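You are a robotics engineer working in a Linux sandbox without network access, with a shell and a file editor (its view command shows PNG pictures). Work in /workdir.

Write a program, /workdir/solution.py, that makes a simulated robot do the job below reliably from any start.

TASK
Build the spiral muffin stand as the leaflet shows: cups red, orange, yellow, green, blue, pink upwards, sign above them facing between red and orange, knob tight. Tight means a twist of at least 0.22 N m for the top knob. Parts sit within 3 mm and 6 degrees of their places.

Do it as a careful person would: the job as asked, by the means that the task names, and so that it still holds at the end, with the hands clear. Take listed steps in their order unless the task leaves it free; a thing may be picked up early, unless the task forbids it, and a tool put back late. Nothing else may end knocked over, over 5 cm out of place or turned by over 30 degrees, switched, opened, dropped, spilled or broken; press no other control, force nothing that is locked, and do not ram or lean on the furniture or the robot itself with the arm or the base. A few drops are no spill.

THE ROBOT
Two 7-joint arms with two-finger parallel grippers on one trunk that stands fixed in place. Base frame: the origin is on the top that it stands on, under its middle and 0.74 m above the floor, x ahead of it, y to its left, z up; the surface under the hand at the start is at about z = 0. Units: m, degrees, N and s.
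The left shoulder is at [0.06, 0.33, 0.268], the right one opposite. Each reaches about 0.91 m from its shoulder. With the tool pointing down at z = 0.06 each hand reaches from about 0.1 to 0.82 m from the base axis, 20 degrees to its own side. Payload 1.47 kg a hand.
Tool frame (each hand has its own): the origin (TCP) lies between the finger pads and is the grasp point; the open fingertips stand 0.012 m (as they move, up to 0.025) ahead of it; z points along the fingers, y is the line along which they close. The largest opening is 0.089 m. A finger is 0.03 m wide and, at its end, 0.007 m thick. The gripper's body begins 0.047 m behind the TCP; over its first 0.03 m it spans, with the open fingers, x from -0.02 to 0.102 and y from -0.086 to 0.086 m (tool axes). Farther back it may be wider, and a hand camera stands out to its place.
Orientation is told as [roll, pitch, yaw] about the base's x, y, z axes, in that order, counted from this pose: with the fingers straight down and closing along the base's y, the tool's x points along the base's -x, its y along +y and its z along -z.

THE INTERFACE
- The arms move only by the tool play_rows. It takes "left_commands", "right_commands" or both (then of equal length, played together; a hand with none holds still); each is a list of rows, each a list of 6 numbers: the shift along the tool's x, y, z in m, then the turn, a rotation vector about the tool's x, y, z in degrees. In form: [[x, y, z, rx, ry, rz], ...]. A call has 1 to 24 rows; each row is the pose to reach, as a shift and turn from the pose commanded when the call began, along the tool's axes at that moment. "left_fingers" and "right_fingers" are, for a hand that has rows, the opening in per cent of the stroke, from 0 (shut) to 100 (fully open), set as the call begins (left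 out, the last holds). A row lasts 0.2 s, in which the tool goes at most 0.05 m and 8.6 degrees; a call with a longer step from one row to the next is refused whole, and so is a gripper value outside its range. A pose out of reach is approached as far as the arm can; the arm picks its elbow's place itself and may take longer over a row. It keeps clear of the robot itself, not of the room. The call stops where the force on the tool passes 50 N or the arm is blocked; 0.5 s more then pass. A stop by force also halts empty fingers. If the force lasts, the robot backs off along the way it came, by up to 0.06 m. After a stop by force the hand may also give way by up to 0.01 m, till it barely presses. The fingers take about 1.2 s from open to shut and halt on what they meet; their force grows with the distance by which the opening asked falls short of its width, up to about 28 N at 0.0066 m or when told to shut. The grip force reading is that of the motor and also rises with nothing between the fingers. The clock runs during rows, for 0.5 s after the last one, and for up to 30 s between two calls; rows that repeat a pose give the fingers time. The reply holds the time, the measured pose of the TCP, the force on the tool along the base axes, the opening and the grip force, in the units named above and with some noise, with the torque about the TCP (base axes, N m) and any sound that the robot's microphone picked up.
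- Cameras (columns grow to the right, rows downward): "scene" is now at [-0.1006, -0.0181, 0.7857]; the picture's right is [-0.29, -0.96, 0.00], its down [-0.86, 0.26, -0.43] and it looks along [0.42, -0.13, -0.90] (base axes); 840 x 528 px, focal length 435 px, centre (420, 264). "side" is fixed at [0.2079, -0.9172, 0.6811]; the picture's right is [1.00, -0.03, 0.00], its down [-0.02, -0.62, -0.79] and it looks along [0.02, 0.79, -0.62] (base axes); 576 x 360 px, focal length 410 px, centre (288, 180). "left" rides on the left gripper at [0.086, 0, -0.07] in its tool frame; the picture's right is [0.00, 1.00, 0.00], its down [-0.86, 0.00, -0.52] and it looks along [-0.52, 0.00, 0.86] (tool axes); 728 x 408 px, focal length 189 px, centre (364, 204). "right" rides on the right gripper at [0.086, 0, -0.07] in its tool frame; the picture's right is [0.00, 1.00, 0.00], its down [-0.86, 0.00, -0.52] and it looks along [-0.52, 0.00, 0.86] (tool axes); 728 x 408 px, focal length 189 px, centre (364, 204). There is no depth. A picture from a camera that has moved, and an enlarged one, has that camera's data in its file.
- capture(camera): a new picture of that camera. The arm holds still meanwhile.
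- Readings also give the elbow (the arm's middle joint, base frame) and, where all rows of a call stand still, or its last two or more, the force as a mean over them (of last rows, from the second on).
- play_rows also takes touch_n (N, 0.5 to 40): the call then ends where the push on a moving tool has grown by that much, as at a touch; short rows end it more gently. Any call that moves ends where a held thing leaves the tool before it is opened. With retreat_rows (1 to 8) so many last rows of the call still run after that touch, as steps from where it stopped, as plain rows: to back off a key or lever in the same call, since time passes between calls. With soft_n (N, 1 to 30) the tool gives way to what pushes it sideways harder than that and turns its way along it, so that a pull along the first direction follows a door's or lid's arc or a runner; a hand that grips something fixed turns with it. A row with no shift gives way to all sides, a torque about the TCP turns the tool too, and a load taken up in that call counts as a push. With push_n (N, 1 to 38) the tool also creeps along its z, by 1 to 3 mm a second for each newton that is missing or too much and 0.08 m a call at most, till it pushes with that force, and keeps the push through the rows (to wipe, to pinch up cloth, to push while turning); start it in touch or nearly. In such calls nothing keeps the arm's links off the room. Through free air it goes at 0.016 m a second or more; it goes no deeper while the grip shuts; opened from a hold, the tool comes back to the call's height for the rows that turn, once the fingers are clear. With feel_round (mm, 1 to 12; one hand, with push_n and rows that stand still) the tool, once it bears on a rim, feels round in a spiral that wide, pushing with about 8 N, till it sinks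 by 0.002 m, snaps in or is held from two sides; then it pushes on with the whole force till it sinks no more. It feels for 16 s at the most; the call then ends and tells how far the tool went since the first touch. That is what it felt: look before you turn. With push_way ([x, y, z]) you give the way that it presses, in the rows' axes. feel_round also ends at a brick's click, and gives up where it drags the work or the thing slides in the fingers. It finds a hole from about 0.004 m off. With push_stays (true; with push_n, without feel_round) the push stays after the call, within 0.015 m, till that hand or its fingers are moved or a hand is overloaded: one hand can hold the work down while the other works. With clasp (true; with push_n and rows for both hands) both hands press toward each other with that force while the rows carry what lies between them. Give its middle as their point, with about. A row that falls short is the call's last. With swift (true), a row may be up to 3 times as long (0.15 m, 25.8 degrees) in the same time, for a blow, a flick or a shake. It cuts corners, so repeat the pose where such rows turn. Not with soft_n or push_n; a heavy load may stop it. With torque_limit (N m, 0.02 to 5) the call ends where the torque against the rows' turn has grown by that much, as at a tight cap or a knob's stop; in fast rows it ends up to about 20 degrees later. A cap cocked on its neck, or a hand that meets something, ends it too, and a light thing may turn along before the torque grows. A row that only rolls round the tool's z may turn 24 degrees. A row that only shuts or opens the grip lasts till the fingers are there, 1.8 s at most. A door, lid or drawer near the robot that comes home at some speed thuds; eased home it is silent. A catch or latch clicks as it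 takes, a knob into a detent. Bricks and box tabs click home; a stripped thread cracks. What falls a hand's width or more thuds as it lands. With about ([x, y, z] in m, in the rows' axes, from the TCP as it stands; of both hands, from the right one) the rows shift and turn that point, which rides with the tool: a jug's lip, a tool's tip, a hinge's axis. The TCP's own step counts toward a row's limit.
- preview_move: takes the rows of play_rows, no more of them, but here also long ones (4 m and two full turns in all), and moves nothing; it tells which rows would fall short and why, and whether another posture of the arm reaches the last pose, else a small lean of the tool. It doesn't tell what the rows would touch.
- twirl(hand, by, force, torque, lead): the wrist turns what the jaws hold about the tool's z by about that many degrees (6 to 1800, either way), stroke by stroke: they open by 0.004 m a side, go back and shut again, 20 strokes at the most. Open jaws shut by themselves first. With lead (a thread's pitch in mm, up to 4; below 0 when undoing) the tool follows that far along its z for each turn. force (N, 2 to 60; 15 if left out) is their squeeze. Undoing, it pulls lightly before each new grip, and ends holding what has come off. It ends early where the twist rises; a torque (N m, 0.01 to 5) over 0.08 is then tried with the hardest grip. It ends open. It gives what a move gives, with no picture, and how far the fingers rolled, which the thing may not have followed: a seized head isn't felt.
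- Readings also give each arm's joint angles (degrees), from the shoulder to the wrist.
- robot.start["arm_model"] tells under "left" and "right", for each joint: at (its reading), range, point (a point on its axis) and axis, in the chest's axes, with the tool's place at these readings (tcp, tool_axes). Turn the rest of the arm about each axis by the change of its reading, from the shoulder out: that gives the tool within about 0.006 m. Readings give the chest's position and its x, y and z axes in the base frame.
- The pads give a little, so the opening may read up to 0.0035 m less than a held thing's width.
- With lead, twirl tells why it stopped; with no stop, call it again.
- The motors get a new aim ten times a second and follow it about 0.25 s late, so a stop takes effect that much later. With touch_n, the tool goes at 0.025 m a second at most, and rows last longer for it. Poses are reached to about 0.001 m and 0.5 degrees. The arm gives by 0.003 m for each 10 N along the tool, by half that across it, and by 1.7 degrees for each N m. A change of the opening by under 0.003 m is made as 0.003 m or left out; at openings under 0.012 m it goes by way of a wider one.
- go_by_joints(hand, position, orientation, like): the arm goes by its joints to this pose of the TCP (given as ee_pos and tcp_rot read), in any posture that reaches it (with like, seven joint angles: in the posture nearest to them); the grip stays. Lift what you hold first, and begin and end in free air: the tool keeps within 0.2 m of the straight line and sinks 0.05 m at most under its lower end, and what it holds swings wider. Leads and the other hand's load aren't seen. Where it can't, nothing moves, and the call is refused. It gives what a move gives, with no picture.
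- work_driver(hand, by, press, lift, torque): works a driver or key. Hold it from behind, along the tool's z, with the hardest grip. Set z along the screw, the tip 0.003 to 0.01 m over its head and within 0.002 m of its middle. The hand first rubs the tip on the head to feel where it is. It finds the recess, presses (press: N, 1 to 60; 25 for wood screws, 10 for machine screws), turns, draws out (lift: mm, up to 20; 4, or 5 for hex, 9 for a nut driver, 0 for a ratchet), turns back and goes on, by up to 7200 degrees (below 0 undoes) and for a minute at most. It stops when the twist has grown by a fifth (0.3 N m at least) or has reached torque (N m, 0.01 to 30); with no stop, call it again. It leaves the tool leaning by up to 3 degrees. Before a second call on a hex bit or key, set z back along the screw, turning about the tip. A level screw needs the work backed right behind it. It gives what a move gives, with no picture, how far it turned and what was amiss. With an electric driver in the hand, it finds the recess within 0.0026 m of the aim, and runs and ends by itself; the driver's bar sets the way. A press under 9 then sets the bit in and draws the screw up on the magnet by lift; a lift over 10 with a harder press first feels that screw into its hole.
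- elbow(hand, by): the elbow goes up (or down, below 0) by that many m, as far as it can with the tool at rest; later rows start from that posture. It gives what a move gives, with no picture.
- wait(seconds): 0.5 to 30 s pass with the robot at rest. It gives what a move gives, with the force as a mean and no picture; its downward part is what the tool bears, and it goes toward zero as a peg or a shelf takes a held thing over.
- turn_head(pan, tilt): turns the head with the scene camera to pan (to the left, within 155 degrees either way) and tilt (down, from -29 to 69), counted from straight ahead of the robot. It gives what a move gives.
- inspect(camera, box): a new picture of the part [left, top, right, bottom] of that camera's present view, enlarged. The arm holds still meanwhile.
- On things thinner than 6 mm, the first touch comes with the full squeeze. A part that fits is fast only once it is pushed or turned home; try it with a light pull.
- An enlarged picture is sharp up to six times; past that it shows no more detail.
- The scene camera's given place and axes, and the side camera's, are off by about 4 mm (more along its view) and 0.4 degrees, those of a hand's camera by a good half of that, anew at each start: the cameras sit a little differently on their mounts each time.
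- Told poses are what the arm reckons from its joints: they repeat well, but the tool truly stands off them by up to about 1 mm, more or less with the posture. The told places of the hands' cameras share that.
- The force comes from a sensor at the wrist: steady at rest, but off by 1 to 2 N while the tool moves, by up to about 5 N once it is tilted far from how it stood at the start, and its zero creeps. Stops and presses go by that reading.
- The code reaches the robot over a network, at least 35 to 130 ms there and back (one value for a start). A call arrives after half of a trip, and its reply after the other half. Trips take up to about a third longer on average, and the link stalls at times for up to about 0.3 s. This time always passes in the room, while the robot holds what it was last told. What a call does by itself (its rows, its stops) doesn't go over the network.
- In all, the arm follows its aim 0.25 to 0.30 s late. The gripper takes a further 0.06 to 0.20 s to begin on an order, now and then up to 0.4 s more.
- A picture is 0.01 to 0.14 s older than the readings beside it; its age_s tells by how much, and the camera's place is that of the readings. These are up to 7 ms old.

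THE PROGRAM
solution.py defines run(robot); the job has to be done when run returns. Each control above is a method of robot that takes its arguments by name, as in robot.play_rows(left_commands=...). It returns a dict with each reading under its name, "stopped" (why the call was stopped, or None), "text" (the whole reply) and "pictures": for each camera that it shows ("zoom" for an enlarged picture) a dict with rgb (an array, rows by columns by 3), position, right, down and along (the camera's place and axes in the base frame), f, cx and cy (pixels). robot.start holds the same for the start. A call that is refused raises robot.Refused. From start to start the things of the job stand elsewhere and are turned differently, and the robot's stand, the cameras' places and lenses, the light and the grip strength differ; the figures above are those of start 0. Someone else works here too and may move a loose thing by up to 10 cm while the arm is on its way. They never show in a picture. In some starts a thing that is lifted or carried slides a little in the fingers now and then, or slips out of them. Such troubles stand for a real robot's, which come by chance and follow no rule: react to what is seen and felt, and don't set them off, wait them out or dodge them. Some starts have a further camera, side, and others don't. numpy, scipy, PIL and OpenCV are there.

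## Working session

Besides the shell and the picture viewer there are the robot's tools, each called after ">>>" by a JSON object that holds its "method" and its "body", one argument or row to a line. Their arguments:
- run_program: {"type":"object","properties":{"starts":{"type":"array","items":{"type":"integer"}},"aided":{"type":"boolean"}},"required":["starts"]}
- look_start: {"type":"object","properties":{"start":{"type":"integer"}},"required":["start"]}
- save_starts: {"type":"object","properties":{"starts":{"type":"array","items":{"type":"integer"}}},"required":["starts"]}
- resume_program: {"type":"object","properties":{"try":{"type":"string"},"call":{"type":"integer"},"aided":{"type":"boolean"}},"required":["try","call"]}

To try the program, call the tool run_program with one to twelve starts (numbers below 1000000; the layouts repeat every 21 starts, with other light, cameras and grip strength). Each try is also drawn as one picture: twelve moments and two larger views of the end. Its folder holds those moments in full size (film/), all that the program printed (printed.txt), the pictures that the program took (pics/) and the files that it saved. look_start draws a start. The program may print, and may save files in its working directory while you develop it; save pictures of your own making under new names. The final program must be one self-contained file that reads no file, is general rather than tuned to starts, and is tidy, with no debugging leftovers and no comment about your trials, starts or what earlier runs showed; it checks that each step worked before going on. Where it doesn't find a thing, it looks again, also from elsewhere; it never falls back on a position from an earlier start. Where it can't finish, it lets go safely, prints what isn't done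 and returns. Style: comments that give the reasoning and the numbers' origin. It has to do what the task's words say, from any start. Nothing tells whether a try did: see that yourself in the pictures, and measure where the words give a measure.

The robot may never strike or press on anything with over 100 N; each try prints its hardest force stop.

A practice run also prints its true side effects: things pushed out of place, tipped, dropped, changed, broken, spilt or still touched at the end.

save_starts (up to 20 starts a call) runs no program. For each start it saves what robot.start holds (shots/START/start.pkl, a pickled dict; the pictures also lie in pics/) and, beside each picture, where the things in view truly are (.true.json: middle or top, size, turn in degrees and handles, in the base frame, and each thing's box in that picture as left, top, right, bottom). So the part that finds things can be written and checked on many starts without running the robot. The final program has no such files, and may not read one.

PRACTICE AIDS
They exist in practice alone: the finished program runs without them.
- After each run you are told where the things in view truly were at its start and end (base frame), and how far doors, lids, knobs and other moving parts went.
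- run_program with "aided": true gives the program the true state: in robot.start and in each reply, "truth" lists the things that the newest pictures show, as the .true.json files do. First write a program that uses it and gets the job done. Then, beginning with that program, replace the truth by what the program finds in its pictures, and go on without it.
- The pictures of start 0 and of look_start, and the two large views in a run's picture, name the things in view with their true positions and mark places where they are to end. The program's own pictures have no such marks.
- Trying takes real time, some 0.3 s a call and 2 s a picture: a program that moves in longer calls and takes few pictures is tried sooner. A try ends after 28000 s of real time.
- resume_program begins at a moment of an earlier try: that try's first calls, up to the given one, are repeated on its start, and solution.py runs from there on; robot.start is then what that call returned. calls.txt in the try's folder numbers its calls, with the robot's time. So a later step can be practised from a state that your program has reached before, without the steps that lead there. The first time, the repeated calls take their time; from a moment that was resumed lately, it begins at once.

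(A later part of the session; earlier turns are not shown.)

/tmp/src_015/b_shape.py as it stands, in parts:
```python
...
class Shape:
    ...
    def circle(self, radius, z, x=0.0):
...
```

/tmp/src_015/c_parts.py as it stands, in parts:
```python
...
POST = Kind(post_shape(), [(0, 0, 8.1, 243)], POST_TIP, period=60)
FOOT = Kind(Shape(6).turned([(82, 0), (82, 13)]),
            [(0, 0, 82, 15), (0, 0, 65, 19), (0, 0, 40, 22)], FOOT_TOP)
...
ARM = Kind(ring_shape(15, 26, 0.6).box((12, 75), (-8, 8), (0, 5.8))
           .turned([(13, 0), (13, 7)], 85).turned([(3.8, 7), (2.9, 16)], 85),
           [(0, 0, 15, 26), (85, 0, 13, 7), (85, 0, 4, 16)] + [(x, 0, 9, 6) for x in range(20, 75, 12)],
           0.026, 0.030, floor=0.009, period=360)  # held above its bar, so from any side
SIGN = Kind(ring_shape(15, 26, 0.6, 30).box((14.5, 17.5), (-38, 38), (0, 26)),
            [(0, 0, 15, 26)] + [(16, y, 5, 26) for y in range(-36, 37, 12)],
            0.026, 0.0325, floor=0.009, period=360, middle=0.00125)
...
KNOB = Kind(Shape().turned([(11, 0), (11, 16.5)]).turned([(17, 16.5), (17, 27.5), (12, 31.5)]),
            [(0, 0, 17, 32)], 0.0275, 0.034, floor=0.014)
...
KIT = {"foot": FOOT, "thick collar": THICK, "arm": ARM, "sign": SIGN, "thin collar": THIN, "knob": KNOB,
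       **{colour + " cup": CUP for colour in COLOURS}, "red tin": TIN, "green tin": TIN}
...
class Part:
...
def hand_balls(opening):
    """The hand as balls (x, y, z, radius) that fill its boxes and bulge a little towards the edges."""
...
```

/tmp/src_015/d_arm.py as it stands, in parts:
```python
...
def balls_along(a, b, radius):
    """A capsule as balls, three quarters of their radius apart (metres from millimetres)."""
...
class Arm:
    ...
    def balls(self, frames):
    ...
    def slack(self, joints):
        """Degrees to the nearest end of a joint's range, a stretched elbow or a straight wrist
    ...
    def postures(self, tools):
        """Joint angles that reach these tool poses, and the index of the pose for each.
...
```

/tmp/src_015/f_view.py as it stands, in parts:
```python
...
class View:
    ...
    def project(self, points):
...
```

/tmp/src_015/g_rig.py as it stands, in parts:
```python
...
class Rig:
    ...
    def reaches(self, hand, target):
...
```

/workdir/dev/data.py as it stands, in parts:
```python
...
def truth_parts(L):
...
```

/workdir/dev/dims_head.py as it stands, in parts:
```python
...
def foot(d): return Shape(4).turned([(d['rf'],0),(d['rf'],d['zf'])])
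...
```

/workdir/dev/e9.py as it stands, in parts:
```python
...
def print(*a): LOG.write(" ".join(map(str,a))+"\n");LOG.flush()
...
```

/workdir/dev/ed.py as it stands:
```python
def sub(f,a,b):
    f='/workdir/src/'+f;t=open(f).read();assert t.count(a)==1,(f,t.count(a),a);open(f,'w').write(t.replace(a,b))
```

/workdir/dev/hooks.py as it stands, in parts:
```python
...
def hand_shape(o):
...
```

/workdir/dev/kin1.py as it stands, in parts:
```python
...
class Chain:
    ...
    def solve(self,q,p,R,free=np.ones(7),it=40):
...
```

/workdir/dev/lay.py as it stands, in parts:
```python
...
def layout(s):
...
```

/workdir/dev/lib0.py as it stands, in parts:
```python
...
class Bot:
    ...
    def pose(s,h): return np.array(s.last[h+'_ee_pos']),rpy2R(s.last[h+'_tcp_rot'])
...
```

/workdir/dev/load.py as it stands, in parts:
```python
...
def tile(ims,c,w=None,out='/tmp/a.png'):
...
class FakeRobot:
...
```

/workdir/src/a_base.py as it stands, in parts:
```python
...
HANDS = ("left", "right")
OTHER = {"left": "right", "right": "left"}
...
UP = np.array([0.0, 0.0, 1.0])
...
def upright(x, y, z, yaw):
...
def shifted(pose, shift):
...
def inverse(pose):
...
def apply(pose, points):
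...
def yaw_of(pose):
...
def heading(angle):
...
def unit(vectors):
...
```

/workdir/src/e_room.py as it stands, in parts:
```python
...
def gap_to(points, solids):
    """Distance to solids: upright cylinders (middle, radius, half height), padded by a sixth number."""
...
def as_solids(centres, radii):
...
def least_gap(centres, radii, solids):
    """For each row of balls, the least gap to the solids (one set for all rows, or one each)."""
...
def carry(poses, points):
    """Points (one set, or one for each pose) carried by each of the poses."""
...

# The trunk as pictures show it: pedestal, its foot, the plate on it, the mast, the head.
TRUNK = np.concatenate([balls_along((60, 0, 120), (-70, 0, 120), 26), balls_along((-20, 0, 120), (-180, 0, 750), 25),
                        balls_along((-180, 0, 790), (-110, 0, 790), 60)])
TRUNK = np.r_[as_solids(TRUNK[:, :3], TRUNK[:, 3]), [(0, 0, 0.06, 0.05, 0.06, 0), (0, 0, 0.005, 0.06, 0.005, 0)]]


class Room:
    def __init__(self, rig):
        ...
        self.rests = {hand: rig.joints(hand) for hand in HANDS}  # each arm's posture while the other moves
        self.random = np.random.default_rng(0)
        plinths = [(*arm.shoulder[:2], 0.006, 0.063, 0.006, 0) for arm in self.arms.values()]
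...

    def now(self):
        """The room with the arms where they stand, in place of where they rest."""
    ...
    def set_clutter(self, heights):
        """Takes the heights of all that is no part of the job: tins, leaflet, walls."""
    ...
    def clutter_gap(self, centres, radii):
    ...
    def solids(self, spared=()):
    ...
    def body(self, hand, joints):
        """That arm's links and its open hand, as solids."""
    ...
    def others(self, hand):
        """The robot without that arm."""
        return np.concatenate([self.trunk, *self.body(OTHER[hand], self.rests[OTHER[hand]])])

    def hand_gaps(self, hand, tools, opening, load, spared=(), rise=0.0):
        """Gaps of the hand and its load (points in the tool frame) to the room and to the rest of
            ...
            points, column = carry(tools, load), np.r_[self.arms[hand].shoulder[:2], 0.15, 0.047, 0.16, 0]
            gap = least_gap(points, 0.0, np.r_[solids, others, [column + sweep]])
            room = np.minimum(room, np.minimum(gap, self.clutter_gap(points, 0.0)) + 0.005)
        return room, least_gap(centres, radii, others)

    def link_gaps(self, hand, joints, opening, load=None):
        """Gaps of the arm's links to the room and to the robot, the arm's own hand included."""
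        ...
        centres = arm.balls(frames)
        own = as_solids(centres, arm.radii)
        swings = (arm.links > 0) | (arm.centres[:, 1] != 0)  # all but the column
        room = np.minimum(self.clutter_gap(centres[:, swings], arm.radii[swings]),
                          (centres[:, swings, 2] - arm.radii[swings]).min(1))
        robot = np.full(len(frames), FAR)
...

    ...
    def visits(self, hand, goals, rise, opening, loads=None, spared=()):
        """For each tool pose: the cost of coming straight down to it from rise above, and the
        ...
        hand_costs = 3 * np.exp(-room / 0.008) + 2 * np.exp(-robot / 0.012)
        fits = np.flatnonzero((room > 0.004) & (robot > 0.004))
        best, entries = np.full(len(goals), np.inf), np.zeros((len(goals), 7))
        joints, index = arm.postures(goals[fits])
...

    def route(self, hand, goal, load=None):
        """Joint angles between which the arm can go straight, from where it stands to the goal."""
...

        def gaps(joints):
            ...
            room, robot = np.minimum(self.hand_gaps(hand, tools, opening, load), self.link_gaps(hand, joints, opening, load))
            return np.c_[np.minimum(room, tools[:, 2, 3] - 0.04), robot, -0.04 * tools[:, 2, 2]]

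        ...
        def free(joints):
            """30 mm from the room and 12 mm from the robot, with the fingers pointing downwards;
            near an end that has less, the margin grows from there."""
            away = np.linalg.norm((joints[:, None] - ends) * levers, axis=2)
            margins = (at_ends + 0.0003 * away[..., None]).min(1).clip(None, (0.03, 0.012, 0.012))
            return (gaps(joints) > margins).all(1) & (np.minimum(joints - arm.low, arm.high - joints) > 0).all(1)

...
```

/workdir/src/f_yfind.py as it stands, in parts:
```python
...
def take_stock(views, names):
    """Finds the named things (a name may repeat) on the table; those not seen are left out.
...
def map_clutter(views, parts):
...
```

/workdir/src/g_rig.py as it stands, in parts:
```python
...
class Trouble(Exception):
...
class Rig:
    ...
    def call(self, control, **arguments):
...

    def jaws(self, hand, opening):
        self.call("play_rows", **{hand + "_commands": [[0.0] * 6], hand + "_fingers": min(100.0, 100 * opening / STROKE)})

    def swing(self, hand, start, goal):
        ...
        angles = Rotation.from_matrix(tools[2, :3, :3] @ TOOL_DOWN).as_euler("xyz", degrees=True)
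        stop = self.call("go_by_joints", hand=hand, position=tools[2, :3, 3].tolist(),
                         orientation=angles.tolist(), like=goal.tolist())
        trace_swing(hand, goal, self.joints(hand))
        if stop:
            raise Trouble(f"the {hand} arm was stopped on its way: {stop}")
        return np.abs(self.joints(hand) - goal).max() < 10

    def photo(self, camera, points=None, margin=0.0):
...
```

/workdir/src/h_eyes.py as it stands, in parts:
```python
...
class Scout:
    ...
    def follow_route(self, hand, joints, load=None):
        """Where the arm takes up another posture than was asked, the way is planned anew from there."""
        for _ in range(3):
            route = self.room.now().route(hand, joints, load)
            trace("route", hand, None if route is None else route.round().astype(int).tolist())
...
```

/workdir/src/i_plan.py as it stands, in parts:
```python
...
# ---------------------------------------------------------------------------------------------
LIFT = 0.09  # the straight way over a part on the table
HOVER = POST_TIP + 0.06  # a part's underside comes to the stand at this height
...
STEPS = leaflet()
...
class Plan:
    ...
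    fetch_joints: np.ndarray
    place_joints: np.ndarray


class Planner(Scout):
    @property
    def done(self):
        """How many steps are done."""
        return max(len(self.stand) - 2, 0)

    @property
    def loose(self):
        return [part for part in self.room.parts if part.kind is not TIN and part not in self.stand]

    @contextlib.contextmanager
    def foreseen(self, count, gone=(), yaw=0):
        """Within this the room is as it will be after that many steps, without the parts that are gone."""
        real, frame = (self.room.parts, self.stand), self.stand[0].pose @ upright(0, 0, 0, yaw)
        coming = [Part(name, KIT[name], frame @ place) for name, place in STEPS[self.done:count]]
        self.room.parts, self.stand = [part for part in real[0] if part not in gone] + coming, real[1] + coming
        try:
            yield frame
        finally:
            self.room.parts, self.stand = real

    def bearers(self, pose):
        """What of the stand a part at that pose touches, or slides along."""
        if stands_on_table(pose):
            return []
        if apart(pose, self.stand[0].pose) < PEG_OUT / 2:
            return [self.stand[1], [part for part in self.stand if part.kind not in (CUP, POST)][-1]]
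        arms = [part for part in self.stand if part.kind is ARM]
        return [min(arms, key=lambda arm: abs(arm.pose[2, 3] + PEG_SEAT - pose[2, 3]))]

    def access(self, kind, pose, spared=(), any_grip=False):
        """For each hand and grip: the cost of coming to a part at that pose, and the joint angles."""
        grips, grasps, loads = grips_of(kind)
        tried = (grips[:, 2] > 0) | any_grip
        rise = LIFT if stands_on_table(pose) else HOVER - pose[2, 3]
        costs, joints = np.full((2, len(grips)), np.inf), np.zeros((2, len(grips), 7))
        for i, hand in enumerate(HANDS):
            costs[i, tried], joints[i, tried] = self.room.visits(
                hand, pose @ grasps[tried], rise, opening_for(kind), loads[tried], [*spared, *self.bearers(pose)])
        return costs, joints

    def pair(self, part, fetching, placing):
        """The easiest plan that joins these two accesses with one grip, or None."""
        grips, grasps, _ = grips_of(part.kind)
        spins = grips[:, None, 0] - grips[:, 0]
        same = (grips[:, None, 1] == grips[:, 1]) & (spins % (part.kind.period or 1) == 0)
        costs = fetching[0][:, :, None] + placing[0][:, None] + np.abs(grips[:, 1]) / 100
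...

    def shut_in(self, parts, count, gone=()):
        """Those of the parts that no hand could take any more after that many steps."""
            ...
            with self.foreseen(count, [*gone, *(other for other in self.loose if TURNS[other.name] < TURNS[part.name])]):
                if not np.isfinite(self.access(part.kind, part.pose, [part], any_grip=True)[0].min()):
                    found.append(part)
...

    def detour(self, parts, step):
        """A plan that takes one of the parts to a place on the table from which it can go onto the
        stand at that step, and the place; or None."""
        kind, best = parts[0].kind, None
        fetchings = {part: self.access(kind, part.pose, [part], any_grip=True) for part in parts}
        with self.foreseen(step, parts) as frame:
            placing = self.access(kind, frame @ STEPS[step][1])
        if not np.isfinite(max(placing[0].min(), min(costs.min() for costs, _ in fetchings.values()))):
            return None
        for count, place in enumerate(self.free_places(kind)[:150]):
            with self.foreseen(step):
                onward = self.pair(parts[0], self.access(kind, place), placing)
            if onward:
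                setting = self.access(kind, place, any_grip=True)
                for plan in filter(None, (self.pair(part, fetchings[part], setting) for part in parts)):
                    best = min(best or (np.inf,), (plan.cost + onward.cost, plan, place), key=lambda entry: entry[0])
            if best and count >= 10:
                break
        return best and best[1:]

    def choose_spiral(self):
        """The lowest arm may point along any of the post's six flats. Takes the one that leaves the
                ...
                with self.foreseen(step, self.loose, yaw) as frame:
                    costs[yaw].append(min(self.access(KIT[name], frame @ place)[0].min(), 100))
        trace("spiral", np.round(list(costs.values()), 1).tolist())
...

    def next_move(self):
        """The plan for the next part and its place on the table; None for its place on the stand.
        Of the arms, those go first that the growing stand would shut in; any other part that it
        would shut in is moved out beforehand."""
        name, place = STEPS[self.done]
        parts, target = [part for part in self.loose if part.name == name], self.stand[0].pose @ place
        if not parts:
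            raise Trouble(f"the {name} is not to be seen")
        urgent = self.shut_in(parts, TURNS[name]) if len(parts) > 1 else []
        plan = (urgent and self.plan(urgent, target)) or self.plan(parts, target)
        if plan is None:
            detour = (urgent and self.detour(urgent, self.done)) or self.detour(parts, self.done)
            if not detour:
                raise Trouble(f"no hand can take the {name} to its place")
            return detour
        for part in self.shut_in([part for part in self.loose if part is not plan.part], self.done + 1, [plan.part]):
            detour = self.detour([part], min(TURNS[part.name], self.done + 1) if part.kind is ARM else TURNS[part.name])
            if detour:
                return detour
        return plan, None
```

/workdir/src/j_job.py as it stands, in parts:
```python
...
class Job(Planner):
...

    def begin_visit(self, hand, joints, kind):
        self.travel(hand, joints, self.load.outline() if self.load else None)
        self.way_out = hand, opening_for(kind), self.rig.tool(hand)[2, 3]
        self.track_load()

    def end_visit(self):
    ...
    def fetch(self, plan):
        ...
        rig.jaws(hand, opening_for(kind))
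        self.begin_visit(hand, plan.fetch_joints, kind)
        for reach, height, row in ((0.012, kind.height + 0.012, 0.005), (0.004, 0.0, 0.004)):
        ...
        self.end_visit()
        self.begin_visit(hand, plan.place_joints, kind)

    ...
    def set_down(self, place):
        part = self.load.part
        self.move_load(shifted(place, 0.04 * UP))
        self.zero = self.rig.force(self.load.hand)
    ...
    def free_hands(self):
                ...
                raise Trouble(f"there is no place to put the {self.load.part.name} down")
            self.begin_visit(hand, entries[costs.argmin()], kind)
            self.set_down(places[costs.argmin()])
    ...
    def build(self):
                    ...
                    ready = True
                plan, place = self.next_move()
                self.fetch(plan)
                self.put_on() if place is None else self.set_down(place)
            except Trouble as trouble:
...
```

```bash
cd /workdir; cat > dev/a3.py <<'E'
exec(open('/workdir/dev/load.py').read())
ims=[]
for s,c in ((5,'side'),(18,'side'),(13,'side'),(18,'scene')):
    D=pickle.load(open(f'/workdir/shots/{s}/start.pkl','rb'));v=View(D['pictures'][c],c);u=v.project(np.array([0,0,.1]));k=5;w,h=70,60
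    x0,y0=int(np.clip(u[0]-w,0,v.size[0]-2*w)),int(np.clip(u[1]-h,0,v.size[1]-2*h))
    im=cv2.resize(v.rgb[y0:y0+2*h,x0:x0+2*w,::-1],None,fx=k,fy=k,interpolation=cv2.INTER_CUBIC);im=(255*(im/255)**.6).astype(np.uint8)
    for t in TRUNK:
        P=np.concatenate([heading(np.arange(0,360,15.))*(t[3]+t[5])+t[:3]+d*t[4]*UP for d in(-1,1)])
        for p in (v.project(P)-(x0,y0)+.5)*k: cv2.circle(im,(int(p[0]),int(p[1])),1,(0,255,0),-1)
    ims.append(im)
tile(ims,2)
S=pickle.load(open('/tmp/stops.pkl','rb'));B=hand_balls(.089)
for s in [s for s in S if s['kind']>=2 and 'body' in s['why'] and s['T'][2,3]<.1][:25]:
    c=apply(s['T'],B[:,:3]);g=gap_to(c[:,None],TRUNK[-2:])-B[:,3:];i=g.min(1).argmin();print(s['T'][:3,3].round(3),(g.min()*1e3).round(),(c[i]*1e3).round(),(B[i]*1e3).round())
E
python dev/a3.py
```

```text
[0.071 0.103 0.03 ] -22.0 [ 28.  38. 107.] [  0.  72. -82.  19.]
[0.109 0.061 0.03 ] -22.0 [ 43.  20. 107.] [  0.  72. -82.  19.]
[ 0.112 -0.05   0.03 ] -24.0 [ 41. -20. 107.] [  0.  72. -82.  19.]
[ 0.071 -0.066  0.08 ] -14.0 [-40. -32. 122.] [ 95.   0. -79.  16.]
[0.164 0.063 0.03 ] 1.0 [ 64. -18.  40.] [ 95.   0. -87.  16.]
[0.047 0.077 0.08 ] -22.0 [-11.  40. 113.] [  4.  66. -36.  14.]
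[0.079 0.032 0.08 ] -21.0 [27. 27. 97.] [ -9. -52. -17.   8.]
[0.095 0.012 0.03 ] -8.0 [ 46. -41. 112.] [  0.  72. -82.  19.]
[ 0.09  -0.048  0.03 ] -13.0 [ 54.  15. 112.] [  0.  72. -82.  19.]
[0.1   0.043 0.03 ] -20.0 [ 28.  40. 112.] [  0.  72. -82.  19.]
[0.123 0.01  0.03 ] -27.0 [ 30. -11. 109.] [ 95.   0. -79.  16.]
[ 0.114 -0.001  0.03 ] -24.0 [ 43. -13. 112.] [  0.  72. -82.  19.]
[ 0.101 -0.012  0.03 ] -12.0 [ 36. -44. 112.] [  0. -72. -82.  19.]
[0.064 0.056 0.03 ] -12.0 [53. 22. 94.] [ 13. -34. -64.  19.]
[ 0.08  -0.031  0.03 ] -11.0 [58. -2. 94.] [ 13.  34. -64.  19.]
[ 0.101 -0.092  0.03 ] -17.0 [ 65. -30. 122.] [  -1.  -14. -116.   39.]
[0.094 0.076 0.03 ] -23.0 [ 42.  18. 107.] [  0.  72. -82.  19.]
[0.051 0.055 0.08 ] -20.0 [38.  4. 97.] [  9. -52. -17.   8.]
[ 0.102 -0.     0.03 ] -11.0 [ 42.  40. 112.] [  0.  72. -82.  19.]
[0.143 0.013 0.08 ] -14.0 [ 27.  15. 122.] [ 95.   0. -79.  16.]
[ 0.118 -0.063  0.08 ] -14.0 [ 29.  11. 122.] [ 95.   0. -79.  16.]
[ 0.116 -0.001  0.03 ] -24.0 [ 44.  -9. 112.] [  0.  72. -82.  19.]
[ 0.088 -0.057  0.03 ] -31.0 [ 14. -36. 107.] [  0. -72. -82.  19.]
[ 0.107 -0.026  0.03 ] -23.0 [ 35. -30. 112.] [  0. -72. -82.  19.]
[0.091 0.033 0.03 ] -19.0 [49. 10. 86.] [ 13. -34. -64.  19.]
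```

View /tmp/a.png

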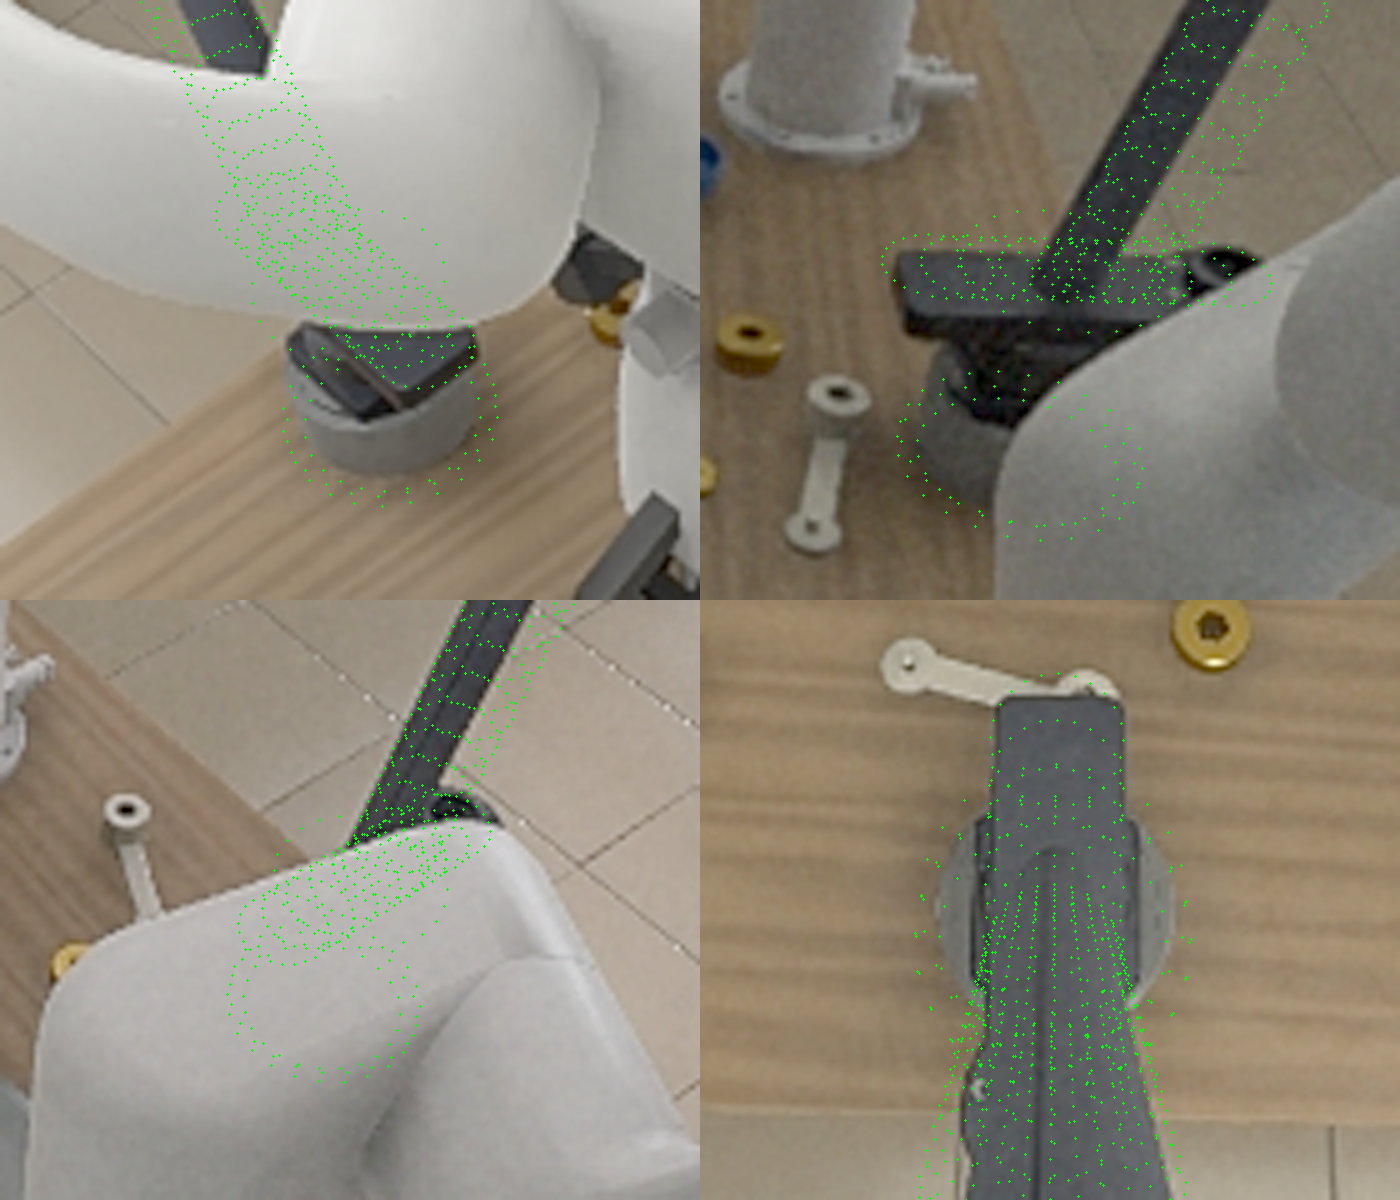

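```bash
cd /workdir; cat > dev/a4.py <<'E'
exec(open('/workdir/dev/load.py').read())
D=pickle.load(open(f'/workdir/shots/18/start.pkl','rb'))
def ray(c,px):
    v=View(D['pictures'][c],c);u=v.project(np.array([0,0,.1]));w,h=70,60;x0,y0=int(np.clip(u[0]-w,0,v.size[0]-2*w)),int(np.clip(u[1]-h,0,v.size[1]-2*h))
    p=np.array(px)/5-.5+(x0,y0);return v.pose[:3,3],unit(v.pose[:3,:3]@np.r_[(p-v.centre)/v.f,1])
def tri(*R):
    A=sum(np.eye(3)-np.outer(d,d) for o,d in R);b=sum((np.eye(3)-np.outer(d,d))@o for o,d in R);return (np.linalg.solve(A,b)*1e3).round()
print(D['pictures']['side']['position'])
print(tri(ray('side',(198,255)),ray('scene',(422,97))),tri(ray('side',(205,292)),ray('scene',(295,97))),tri(ray('side',(370,290)),ray('scene',(352,255))))
E
python dev/a4.py; python - <<'E'
exec(open('/workdir/dev/ed.py').read())
sub('e_room.py','''TRUNK = np.concatenate([balls_along((60, 0, 120), (-70, 0, 120), 26), balls_along((-20, 0, 120), (-180, 0, 750), 25),
                        balls_along((-180, 0, 790), (-110, 0, 790), 60)])
TRUNK = np.r_[as_solids(TRUNK[:, :3], TRUNK[:, 3]), [(0, 0, 0.06, 0.05, 0.06, 0), (0, 0, 0.005, 0.06, 0.005, 0)]]
''','''TRUNK = np.r_[balls_along((0, 0, 120), (-170, 0, 750), 30), balls_along((-180, 0, 790), (-110, 0, 790), 60)]
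TRUNK = np.r_[as_solids(TRUNK[:, :3], TRUNK[:, 3]), [(0, 0, 0.05, 0.052, 0.05, 0)],
              [(x, 0, 0.105, 0.03, 0.018, 0) for x in np.linspace(-0.08, 0.055, 8)]]
SHY = np.array([0, 0, 0, 0, 0, 0.018])  # the robot halts a hand 20 to 27 mm from a column or the other arm
''')
sub('e_room.py','# The trunk as pictures show it: pedestal, its foot, the plate on it, the mast, the head.','# The trunk as pictures show it: the mast, the head, the pedestal and the plate on it.')
sub('e_room.py','''        return np.concatenate([self.trunk, *self.body(OTHER[hand], self.rests[OTHER[hand]])])''','''        return np.r_[self.trunk, np.concatenate(self.body(OTHER[hand], self.rests[OTHER[hand]])) + SHY]''')
sub('e_room.py','''            gap = least_gap(points, 0.0, np.r_[solids, others, [column + sweep]])
''','''            gap = least_gap(points, 0.0, np.r_[solids, others * (1, 1, 1, 1, 1, 1), [column + sweep]])
''') if 0 else 0
sub('e_room.py','''        own = as_solids(centres, arm.radii)
        swings = (arm.links > 0) | (arm.centres[:, 1] != 0)  # all but the column
''','''        swings = (arm.links > 0) | (arm.centres[:, 1] != 0)  # all but the column
        own = as_solids(centres, arm.radii) + SHY * ~swings[:, None]
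''')
sub('e_room.py','''        self.random = np''','''        self.barred = {hand: [] for hand in HANDS}  # tool poses that the robot turned out not to reach
        self.random = np''')
sub('e_room.py','''        fits = np.flatnonzero((room > 0.004) & (robot > 0.004))
''','''        for pose in self.barred[hand]:
            robot[np.abs((goals - pose) * (1, 1, 1, 10)).max((1, 2)) < 0.2] = 0  # within 20 mm and 12 degrees
        fits = np.flatnonzero((room > 0.004) & (robot > 0.004))
''')
sub('e_room.py','def route(self, hand, goal, load=None):','def route(self, hand, goal, load, berth):')
sub('e_room.py','''            return np.c_[np.minimum(room, tools[:, 2, 3] - 0.04), robot, -0.04 * tools[:, 2, 2]]''','''            lowest = carry(tools, hand_balls(opening)[:, :3] if load is None else load)[..., 2].min(1)
            return np.c_[np.minimum(room, lowest - 0.015), robot, -0.04 * tools[:, 2, 2]]''')
sub('e_room.py','"""30 mm from the room and 12 mm from the robot, with','"""30 mm from the room and berth from the robot, with')
sub('e_room.py','(0.03, 0.012, 0.012))','(0.03, berth, 0.012))')
sub('h_eyes.py','''        """Where the arm takes up another posture than was asked, the way is planned anew from there."""
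        for _ in range(3):
            route = self.room.now().route(hand, joints, load)''','''        """Where the robot refuses a swing, or takes up another posture than was asked, the way is
        planned anew from there with a wider berth."""
        for berth in (0.01, 0.02, 0.035):
            route = self.room.now().route(hand, joints, load, berth)''')
sub('g_rig.py','''        stop = self.call("go_by_joints", hand=hand, position=tools[2, :3, 3].tolist(),
                         orientation=angles.tolist(), like=goal.tolist())
''','''        try:
            stop = self.call("go_by_joints", hand=hand, position=tools[2, :3, 3].tolist(),
                             orientation=angles.tolist(), like=goal.tolist())
        except Trouble:
            trace("   REFUSED swing", hand, start.round(), goal.round())
            return False
''')
sub('g_rig.py','''    def jaws(self''','''    def reaches(self, hand, target):
        self.call("preview_move", **{hand + "_commands": self.rows(hand, target, 0.025)})
        return "fall short" not in self.state["text"]

    def jaws(self''')
sub('i_plan.py','LIFT = 0.09  # the straight way over a part on the table','LIFT = 0.055  # the straight way over a part on the table: enough to clear the others')
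sub('j_job.py','''    def begin_visit(self, hand, joints, kind):
        self.travel(hand, joints, self.load.outline() if self.load else None)
        self.way_out = hand, opening_for(kind), self.rig.tool(hand)[2, 3]
        self.track_load()
''','''    def begin_visit(self, hand, joints, goal, kind):
        """Brings the hand to these joint angles, from which it can come straight down to the goal."""
        self.travel(hand, joints, self.load.outline() if self.load else None)
        self.way_out = hand, opening_for(kind), self.rig.tool(hand)[2, 3]
        self.track_load()
        if not self.rig.reaches(hand, goal):
            self.room.barred[hand].append(goal)
            raise Trouble(f"the {hand} hand can't get down there: {self.rig.state['text'].splitlines()[0]}")
''')
sub('j_job.py','self.begin_visit(hand, plan.fetch_joints, kind)','self.begin_visit(hand, plan.fetch_joints, part.pose @ plan.grasp, kind)')
sub('j_job.py','self.begin_visit(hand, plan.place_joints, kind)','self.begin_visit(hand, plan.place_joints, plan.target @ plan.grasp, kind)')
sub('j_job.py','self.begin_visit(hand, entries[costs.argmin()], kind)','self.begin_visit(hand, entries[costs.argmin()], places[costs.argmin()] @ inverse(self.load.pose), kind)')
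sub('j_job.py','''                plan, place = self.next_move()
                self.fetch(plan)
                self.put_on() if place is None else self.set_down(place)''','''                plan = self.next_move()
                self.fetch(plan)
                if stands_on_table(plan.target):
                    self.set_down(plan.target)
                else:
                    self.put_on()''')
sub('j_job.py','shifted(place, 0.04 * UP)','shifted(place, 0.02 * UP)')
t=open('/workdir/src/i_plan.py').read();i=t.index('    def access(');j=t.index('    def shut_in(')
t=t[:i]+'''    def access(self, kind, pose, spared=(), any_grip=False):
        grips, grasps, loads = grips_of(kind)
        tried = (grips[:, 2] > 0) | any_grip
        rise = LIFT if stands_on_table(pose) else HOVER - pose[2, 3]
        access = Access(pose, np.full((2, len(grips)), np.inf), np.zeros((2, len(grips), 7)))
        for side, hand in enumerate(HANDS):
            access.costs[side, tried], access.joints[side, tried] = self.room.visits(
                hand, pose @ grasps[tried], rise, opening_for(kind), loads[tried], [*spared, *self.bearers(pose)])
        return access

    def plan(self, parts, target):
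        """The easiest way to take one of these like parts to the target in one grip, or None."""
        placing = self.access(parts[0].kind, target, parts[:len(parts) == 1])
        return cheapest(pair(part, self.access(part.kind, part.pose, [part]), placing) for part in parts if placing)

'''+t[j:]
i=t.index('    def detour(');j=t.index('    def choose_spiral(')
t=t[:i]+'''    def detour(self, parts, step):
        """A plan that takes one of the parts to a place on the table from which it can go onto the
        stand at that step, or None."""
        kind, plans = parts[0].kind, []
        fetchings = {part: self.access(kind, part.pose, [part], any_grip=True) for part in parts}
        with self.foreseen(step, parts) as frame:
            placing = self.access(kind, frame @ STEPS[step][1])
        for count, place in enumerate(self.free_places(kind)[:150] if placing and any(fetchings.values()) else ()):
            with self.foreseen(step):
                onward = pair(parts[0], self.access(kind, place), placing)
            if onward:
                setting = self.access(kind, place, any_grip=True)
                plans += [pair(part, fetchings[part], setting, onward.cost) for part in parts]
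            if any(plans) and count >= 10:
                break
        return cheapest(plans)

'''+t[j:]
i=t.index('    def next_move(')
t=t[:i]+'''    def next_move(self):
        """The plan for the next part. Of the arms, those go first that the growing stand would shut
        in; any other part that it would shut in is moved out beforehand."""
        name, place = STEPS[self.done]
        parts, target = [part for part in self.loose if part.name == name], self.stand[0].pose @ place
        if not parts:
            raise Trouble(f"the {name} is not to be seen")
        urgent = self.shut_in(parts, TURNS[name]) if len(parts) > 1 else []
        plan = (urgent and self.plan(urgent, target)) or self.plan(parts, target)
        if plan:
            for part in self.shut_in([part for part in self.loose if part is not plan.part], self.done + 1, [plan.part]):
                detour = self.detour([part], self.done + 1 if part.kind is ARM else TURNS[part.name])
                if detour:
                    return detour
        plan = plan or (urgent and self.detour(urgent, self.done)) or self.detour(parts, self.done)
        if not plan:
            raise Trouble(f"no hand can take the {name} to its place")
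        return plan
'''
t=t.replace('''                if not np.isfinite(self.access(part.kind, part.pose, [part], any_grip=True)[0].min()):''','''                if not self.access(part.kind, part.pose, [part], any_grip=True):''')
t=t.replace('frame @ place)[0].min(), 100)','frame @ place).costs.min(), 100)')
t=t.replace('''    place_joints: np.ndarray

''','''    place_joints: np.ndarray
    target: np.ndarray


@dataclass
class Access:
    """For each hand and grip: the cost of coming down to a part at this pose, and the joint angles to begin with."""
    pose: np.ndarray
    costs: np.ndarray
    joints: np.ndarray

    def __bool__(self):
        return bool(np.isfinite(self.costs).any())


def pair(part, fetching, placing, extra=0.0):
    """The easiest plan that joins these two accesses with one grip, or None."""
    grips, grasps, _ = grips_of(part.kind)
    spins = grips[:, None, 0] - grips[:, 0]
    same = (grips[:, None, 1] == grips[:, 1]) & (spins % (part.kind.period or 1) == 0)
    costs = fetching.costs[:, :, None] + placing.costs[:, None] + np.where(same, np.abs(grips[:, 1]) / 100, np.inf)
    costs += np.abs(fetching.joints[:, :, None] - placing.joints[:, None]).sum(3) / 1000 + extra
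    side, i, j = best = np.unravel_index(costs.argmin(), costs.shape)
    if np.isinf(costs[best]):
        return None
    return Plan(costs[best], HANDS[side], part, spins[i, j], grasps[j],
                fetching.joints[side, i], placing.joints[side, j], placing.pose)


def cheapest(plans):
    return min(filter(None, plans), key=lambda plan: plan.cost, default=None)

''')
open('/workdir/src/i_plan.py','w').write(t)
E
cat > dev/p1.py <<'E'
# offline planning through all steps from the true layouts (s>=100: layout s%20 with its parts shuffled)
exec(open('/workdir/dev/load.py').read())
import lay
def trace(*a): pass
V=len(sys.argv)>2
def setup(s):
    D=pickle.load(open(f'/workdir/shots/{s%20}/start.pkl','rb'));J=Planner(FakeRobot(D))
    T=truth_parts(lay.layout(s%20));foot=[p for p in T if p.kind is FOOT][0]
    views=[View(D['pictures'][c],c) for c in ('scene','left','right')]
    for v in views:
        v.balls=np.concatenate([J.room.trunk]+[b for h in HANDS for b in J.room.body(h,J.rig.joints(h))[:1 if h==v.camera else 2]]);v.balls=v.balls[gap_to(v.pose[:3,3],v.balls)>.02]
        if v.camera in HANDS: v.blockers=[(hand_shape(.089),J.rig.tool(v.camera))]
    T+=take_stock(views,['red tin','green tin']+['knob']*(not any(p.kind is KNOB for p in T)))
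    J.stand=[foot,Part('post',POST,foot.pose)];J.room.parts=T+J.stand[1:];J.room.set_clutter(map_clutter(views,T))
    if s>=100:
        R=np.random.default_rng(s);L=J.loose;C=[apply(p.pose,(0.0415*(p.kind is ARM),0,0)) for p in L];J.room.parts=[p for p in J.room.parts if p not in L]
        for p in sorted(L,key=lambda p:p.kind not in(ARM,SIGN)):
            for k in range(5000):
                c=C[R.integers(len(C))]+R.normal(0,.01+k*2e-5,3)*(1,1,0);y=R.uniform(0,360);p.pose=upright(*(c-0.0415*(p.kind is ARM)*heading(y)),y);S=p.solids()
                col=[(.06,.33,0,.07,1,0),(.06,-.33,0,.07,1,0),(0,0,0,.045,1,0)]
                if c[0]>.04 and (gap_to(S[:,None,:3]*(1,1,0),np.r_[J.room.solids()+(0,0,0,.012,.1,0),col])-S[:,3:4]).min()>.014 and J.room.clutter_gap(S[:,:3],S[:,3])>.03: break
            J.room.parts.append(p)
    J.choose_rests();J.choose_spiral()
    for h in HANDS: J.rig.state[h+'_joint angles']=J.room.rests[h];J.rig.state[h+'_width']=.046
    return J
def fly(J,plan):
    p=plan.part;h=plan.hand;ok=True;J.rig.state[h+'_width']=opening_for(p.kind)
    for q,load in((plan.fetch_joints,None),(plan.place_joints,apply(inverse(plan.grasp),p.kind.shape.points[::8])),(J.room.rests[h],None)):
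        if load is not None: J.room.parts.remove(p)
        r=J.room.route(h,q,load,.01);ok&=r is not None;J.rig.state[h+'_joint angles']=q
        if load is not None: p.pose=plan.target;J.room.parts.append(p)
    return ok
if __name__=='__main__':
  for s in eval(sys.argv[1]):
    t0=time.time();J=setup(s);out=[]
    try:
        while J.done<16:
            name=STEPS[J.done][0]
            if name=='knob' and not J.loose: out.append('(no knob)');break
            plan=J.next_move();p=plan.part;tag=p.name.split()[0][:3]+plan.hand[0].upper()+'%.0f'%plan.cost
            if not fly(J,plan): tag+='?ROUTE'
            if not stands_on_table(plan.target): J.stand.append(p);out.append(tag)
            else: out.append('['+tag+']')
            if len(out)>30: raise Trouble('loop')
    except Trouble as e: out.append('!! '+str(e)+str([(p.pose[:2,3].round(3),round(yaw_of(p.pose)),bool(J.access(p.kind,p.pose,[p],True))) for p in J.loose if p.name==name])+' place %s'%bool(J.access(KIT[name],J.stand[0].pose@STEPS[J.done][1])))
    print(s,' '.join(out),'%.0fs'%(time.time()-t0),flush=True)
E
export OMP_NUM_THREADS=1 OPENBLAS_NUM_THREADS=1; python build.py dev; (timeout 570 python dev/p1.py "[18,1,10,12,16,14,8,2]" > /tmp/p0.txt 2>&1 &  timeout 570 python dev/p1.py "[3,5,7,9,11,13,15]" > /tmp/p1.txt 2>&1; wait); cat /tmp/p0.txt /tmp/p1.txt
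```

```text
[0.285  0.8017 0.6832]
[ 77. -25. 110.] [ 78.  24. 121.] [  7.   5. 116.]
1802 lines
18 thiL2 armR1 armL1 armR1 armR2 armL2 !! no hand can take the arm to its place[(array([ 0.091, -0.012]), 76, False)] place True 40s
1 thiL3 armL2 armL2 armL3 armL2 armR2 armL5 redL3 [bluR5] oraL2 yelL1 greL2 bluL2 pinL4 sigL3 thiL2 [knoR3] knoL2 70s
10 thiR2 armL2 armL1 armL1 armL2 armL4 armL5 redL1 oraL2 [thiL2] yelL1 greL2 bluL2 pinL2 sigR1 thiR1 knoR2 64s
12 thiL1 armR2 armL2 armR2 armR2 armR3 armR2 redL2 oraR2 yelR1 greR1 bluL2 pinR1 sigL1 thiL1 knoL1 52s
16 thiR2 armR2 armR2 armR2 armR1 armR2 armR2 redR2 oraR1 yelR1 greR2 bluR2 pinR2 sigR2 thiL1 knoL2 54s
14 thiL3 armR1 armR1 armR2 armR3 armR4 [armR8?ROUTE] armR2 redR2 oraR1 yelR1 greR2 bluR3 pinR1 sigR2 [thiR3] thiR1 knoL2 66s
8 thiR2 armR2 armR1 armR2 armL2 [thiL2] armR2 armL2 redR2 oraR2 yelR2 greR2 bluL2 pinR1 sigR2 thiR1 [knoL4] knoR1 72s
2 thiR1 armL1 armR2 armR2 armR1 armR2 armL2 redR2 oraL1 yelR1 greR1 bluR3 pinR1 sigR2 thiL1 knoR2 60s
3 thiR1 armR2 armL2 armL2 armL2 armR2 armR2 redL1 oraL2 yelL1 greL2 bluL2 pinL2 sigL1 !! no hand can take the thin collar to its place[(array([0.144, 0.194]), -45, False)] place True 49s
5 thiR2 armL1 armR1 armL2 armR2 armL3 armL3 redL2?ROUTE oraR2 yelR1 greR2 bluR3 pinR1 sigL2 thiR1 [knoL2] knoR1 73s
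7 thiL2 armR2 armL2 armL2 armR2?ROUTE armL2 armL4 redL1 oraL2 yelL1 greL2 bluL3 pinL1 sigR1 thiL2 knoR2 55s
9 thiL2 armR3 armR2 armR2 armR1 armR2 armR2 redR2 oraR2 yelR2 greR1 bluR2 pinR1 sigR1 thiR2 knoL2 59s
11 thiL1 armR1 armL2 armR2 armL2 armR2 armR2 redL2 oraR1 yelR2 greR2 bluL2 pinR1 sigR1 thiR2 [knoR3] knoR1 72s
13 thiR3 armR2 armL1 armR2 armL2 armL2?ROUTE armL3 redL1 oraR1 yelR1 greR2 bluL2 pinR1 sigL1 thiL2 knoL2 73s
15 thiL2 armL2 armR2 armL2 armL2 armL2?ROUTE armL2 redL1 oraL2 yelL1 greL2 bluL2 pinL1 sigL1 thiL2 knoL2 69s
```

```bash
cd /workdir; cat > dev/p2.py <<'E'
import sys;sys.argv=sys.argv[:3];__name__='x';exec(open('/workdir/dev/p1.py').read())
s=int(sys.argv[1]);J=setup(s);xy=np.array(eval(sys.argv[2]));p=min(J.loose,key=lambda p:np.linalg.norm(p.pose[:2,3]-xy));print(p.name,J.room.rests,J.stand[0].pose[:2,3])
grips,grasps,loads=grips_of(p.kind);op=opening_for(p.kind)
for h in HANDS:
    G=p.pose@grasps;room,rob=J.room.hand_gaps(h,G,op,loads,[p],LIFT);room0,rob0=J.room.hand_gaps(h,G,op,None,[p],LIFT);arm=J.rig.arms[h]
    c=J.room.visits(h,G,LIFT,op,loads,[p])[0]
    print(h,'hand ok',((room0>.004)&(rob0>.004)).sum(),'with load',((room>.004)&(rob>.004)).sum(),'final',np.isfinite(c).sum(),'best load gap',room.max().round(4))
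    for i in np.flatnonzero((room0>.004)&(rob0>.004))[::3]:
        q,_=arm.postures(G[i:i+1]);q=q[(arm.slack(q)>8)&(q[:,5]>0)&(abs(q[:,0])<150)]
        if len(q):
            a,b=J.room.link_gaps(h,q,op);k=np.minimum(a-.012,b-.004).argmax();print('  ',grips[i],(np.array([room[i],rob[i],a[k],b[k]])*1e3).round(),q[k].round(),c[i].round(1))
        else: print('  ',grips[i],'no posture')
E
python dev/p2.py 18 "(.091,-.012)"; python dev/p2.py 3 "(.144,.194)"
```

```text
arm {'left': array([  0., -20.,   0.,  55.,   0., 145.,   0.]), 'right': array([  0., -20.,   0.,  55.,   0., 145.,   0.])} [0.29 0.  ]
left hand ok 0 with load 0 final 0 best load gap 0.011
right hand ok 0 with load 0 final 0 best load gap 0.011
thin collar {'left': array([-30., -20.,   0.,  55.,   0., 145.,   0.]), 'right': array([-75., -20.,   0.,  55.,   0., 145.,   0.])} [0.325 0.221]
left hand ok 38 with load 38 final 0 best load gap 0.0256
   [90  0  1] no posture
   [135   0   1] no posture
   [270   0   1] no posture
   [315   0   1] no posture
   [90 10  0] no posture
   [135  10   0] no posture
   [180  10   0] no posture
   [300  10   0] no posture
   [345  10   0] no posture
   [105 -10   0] no posture
   [150 -10   0] no posture
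   [285 -10   0] no posture
   [330 -10   0] no posture
right hand ok 0 with load 0 final 0 best load gap 0.0256
```

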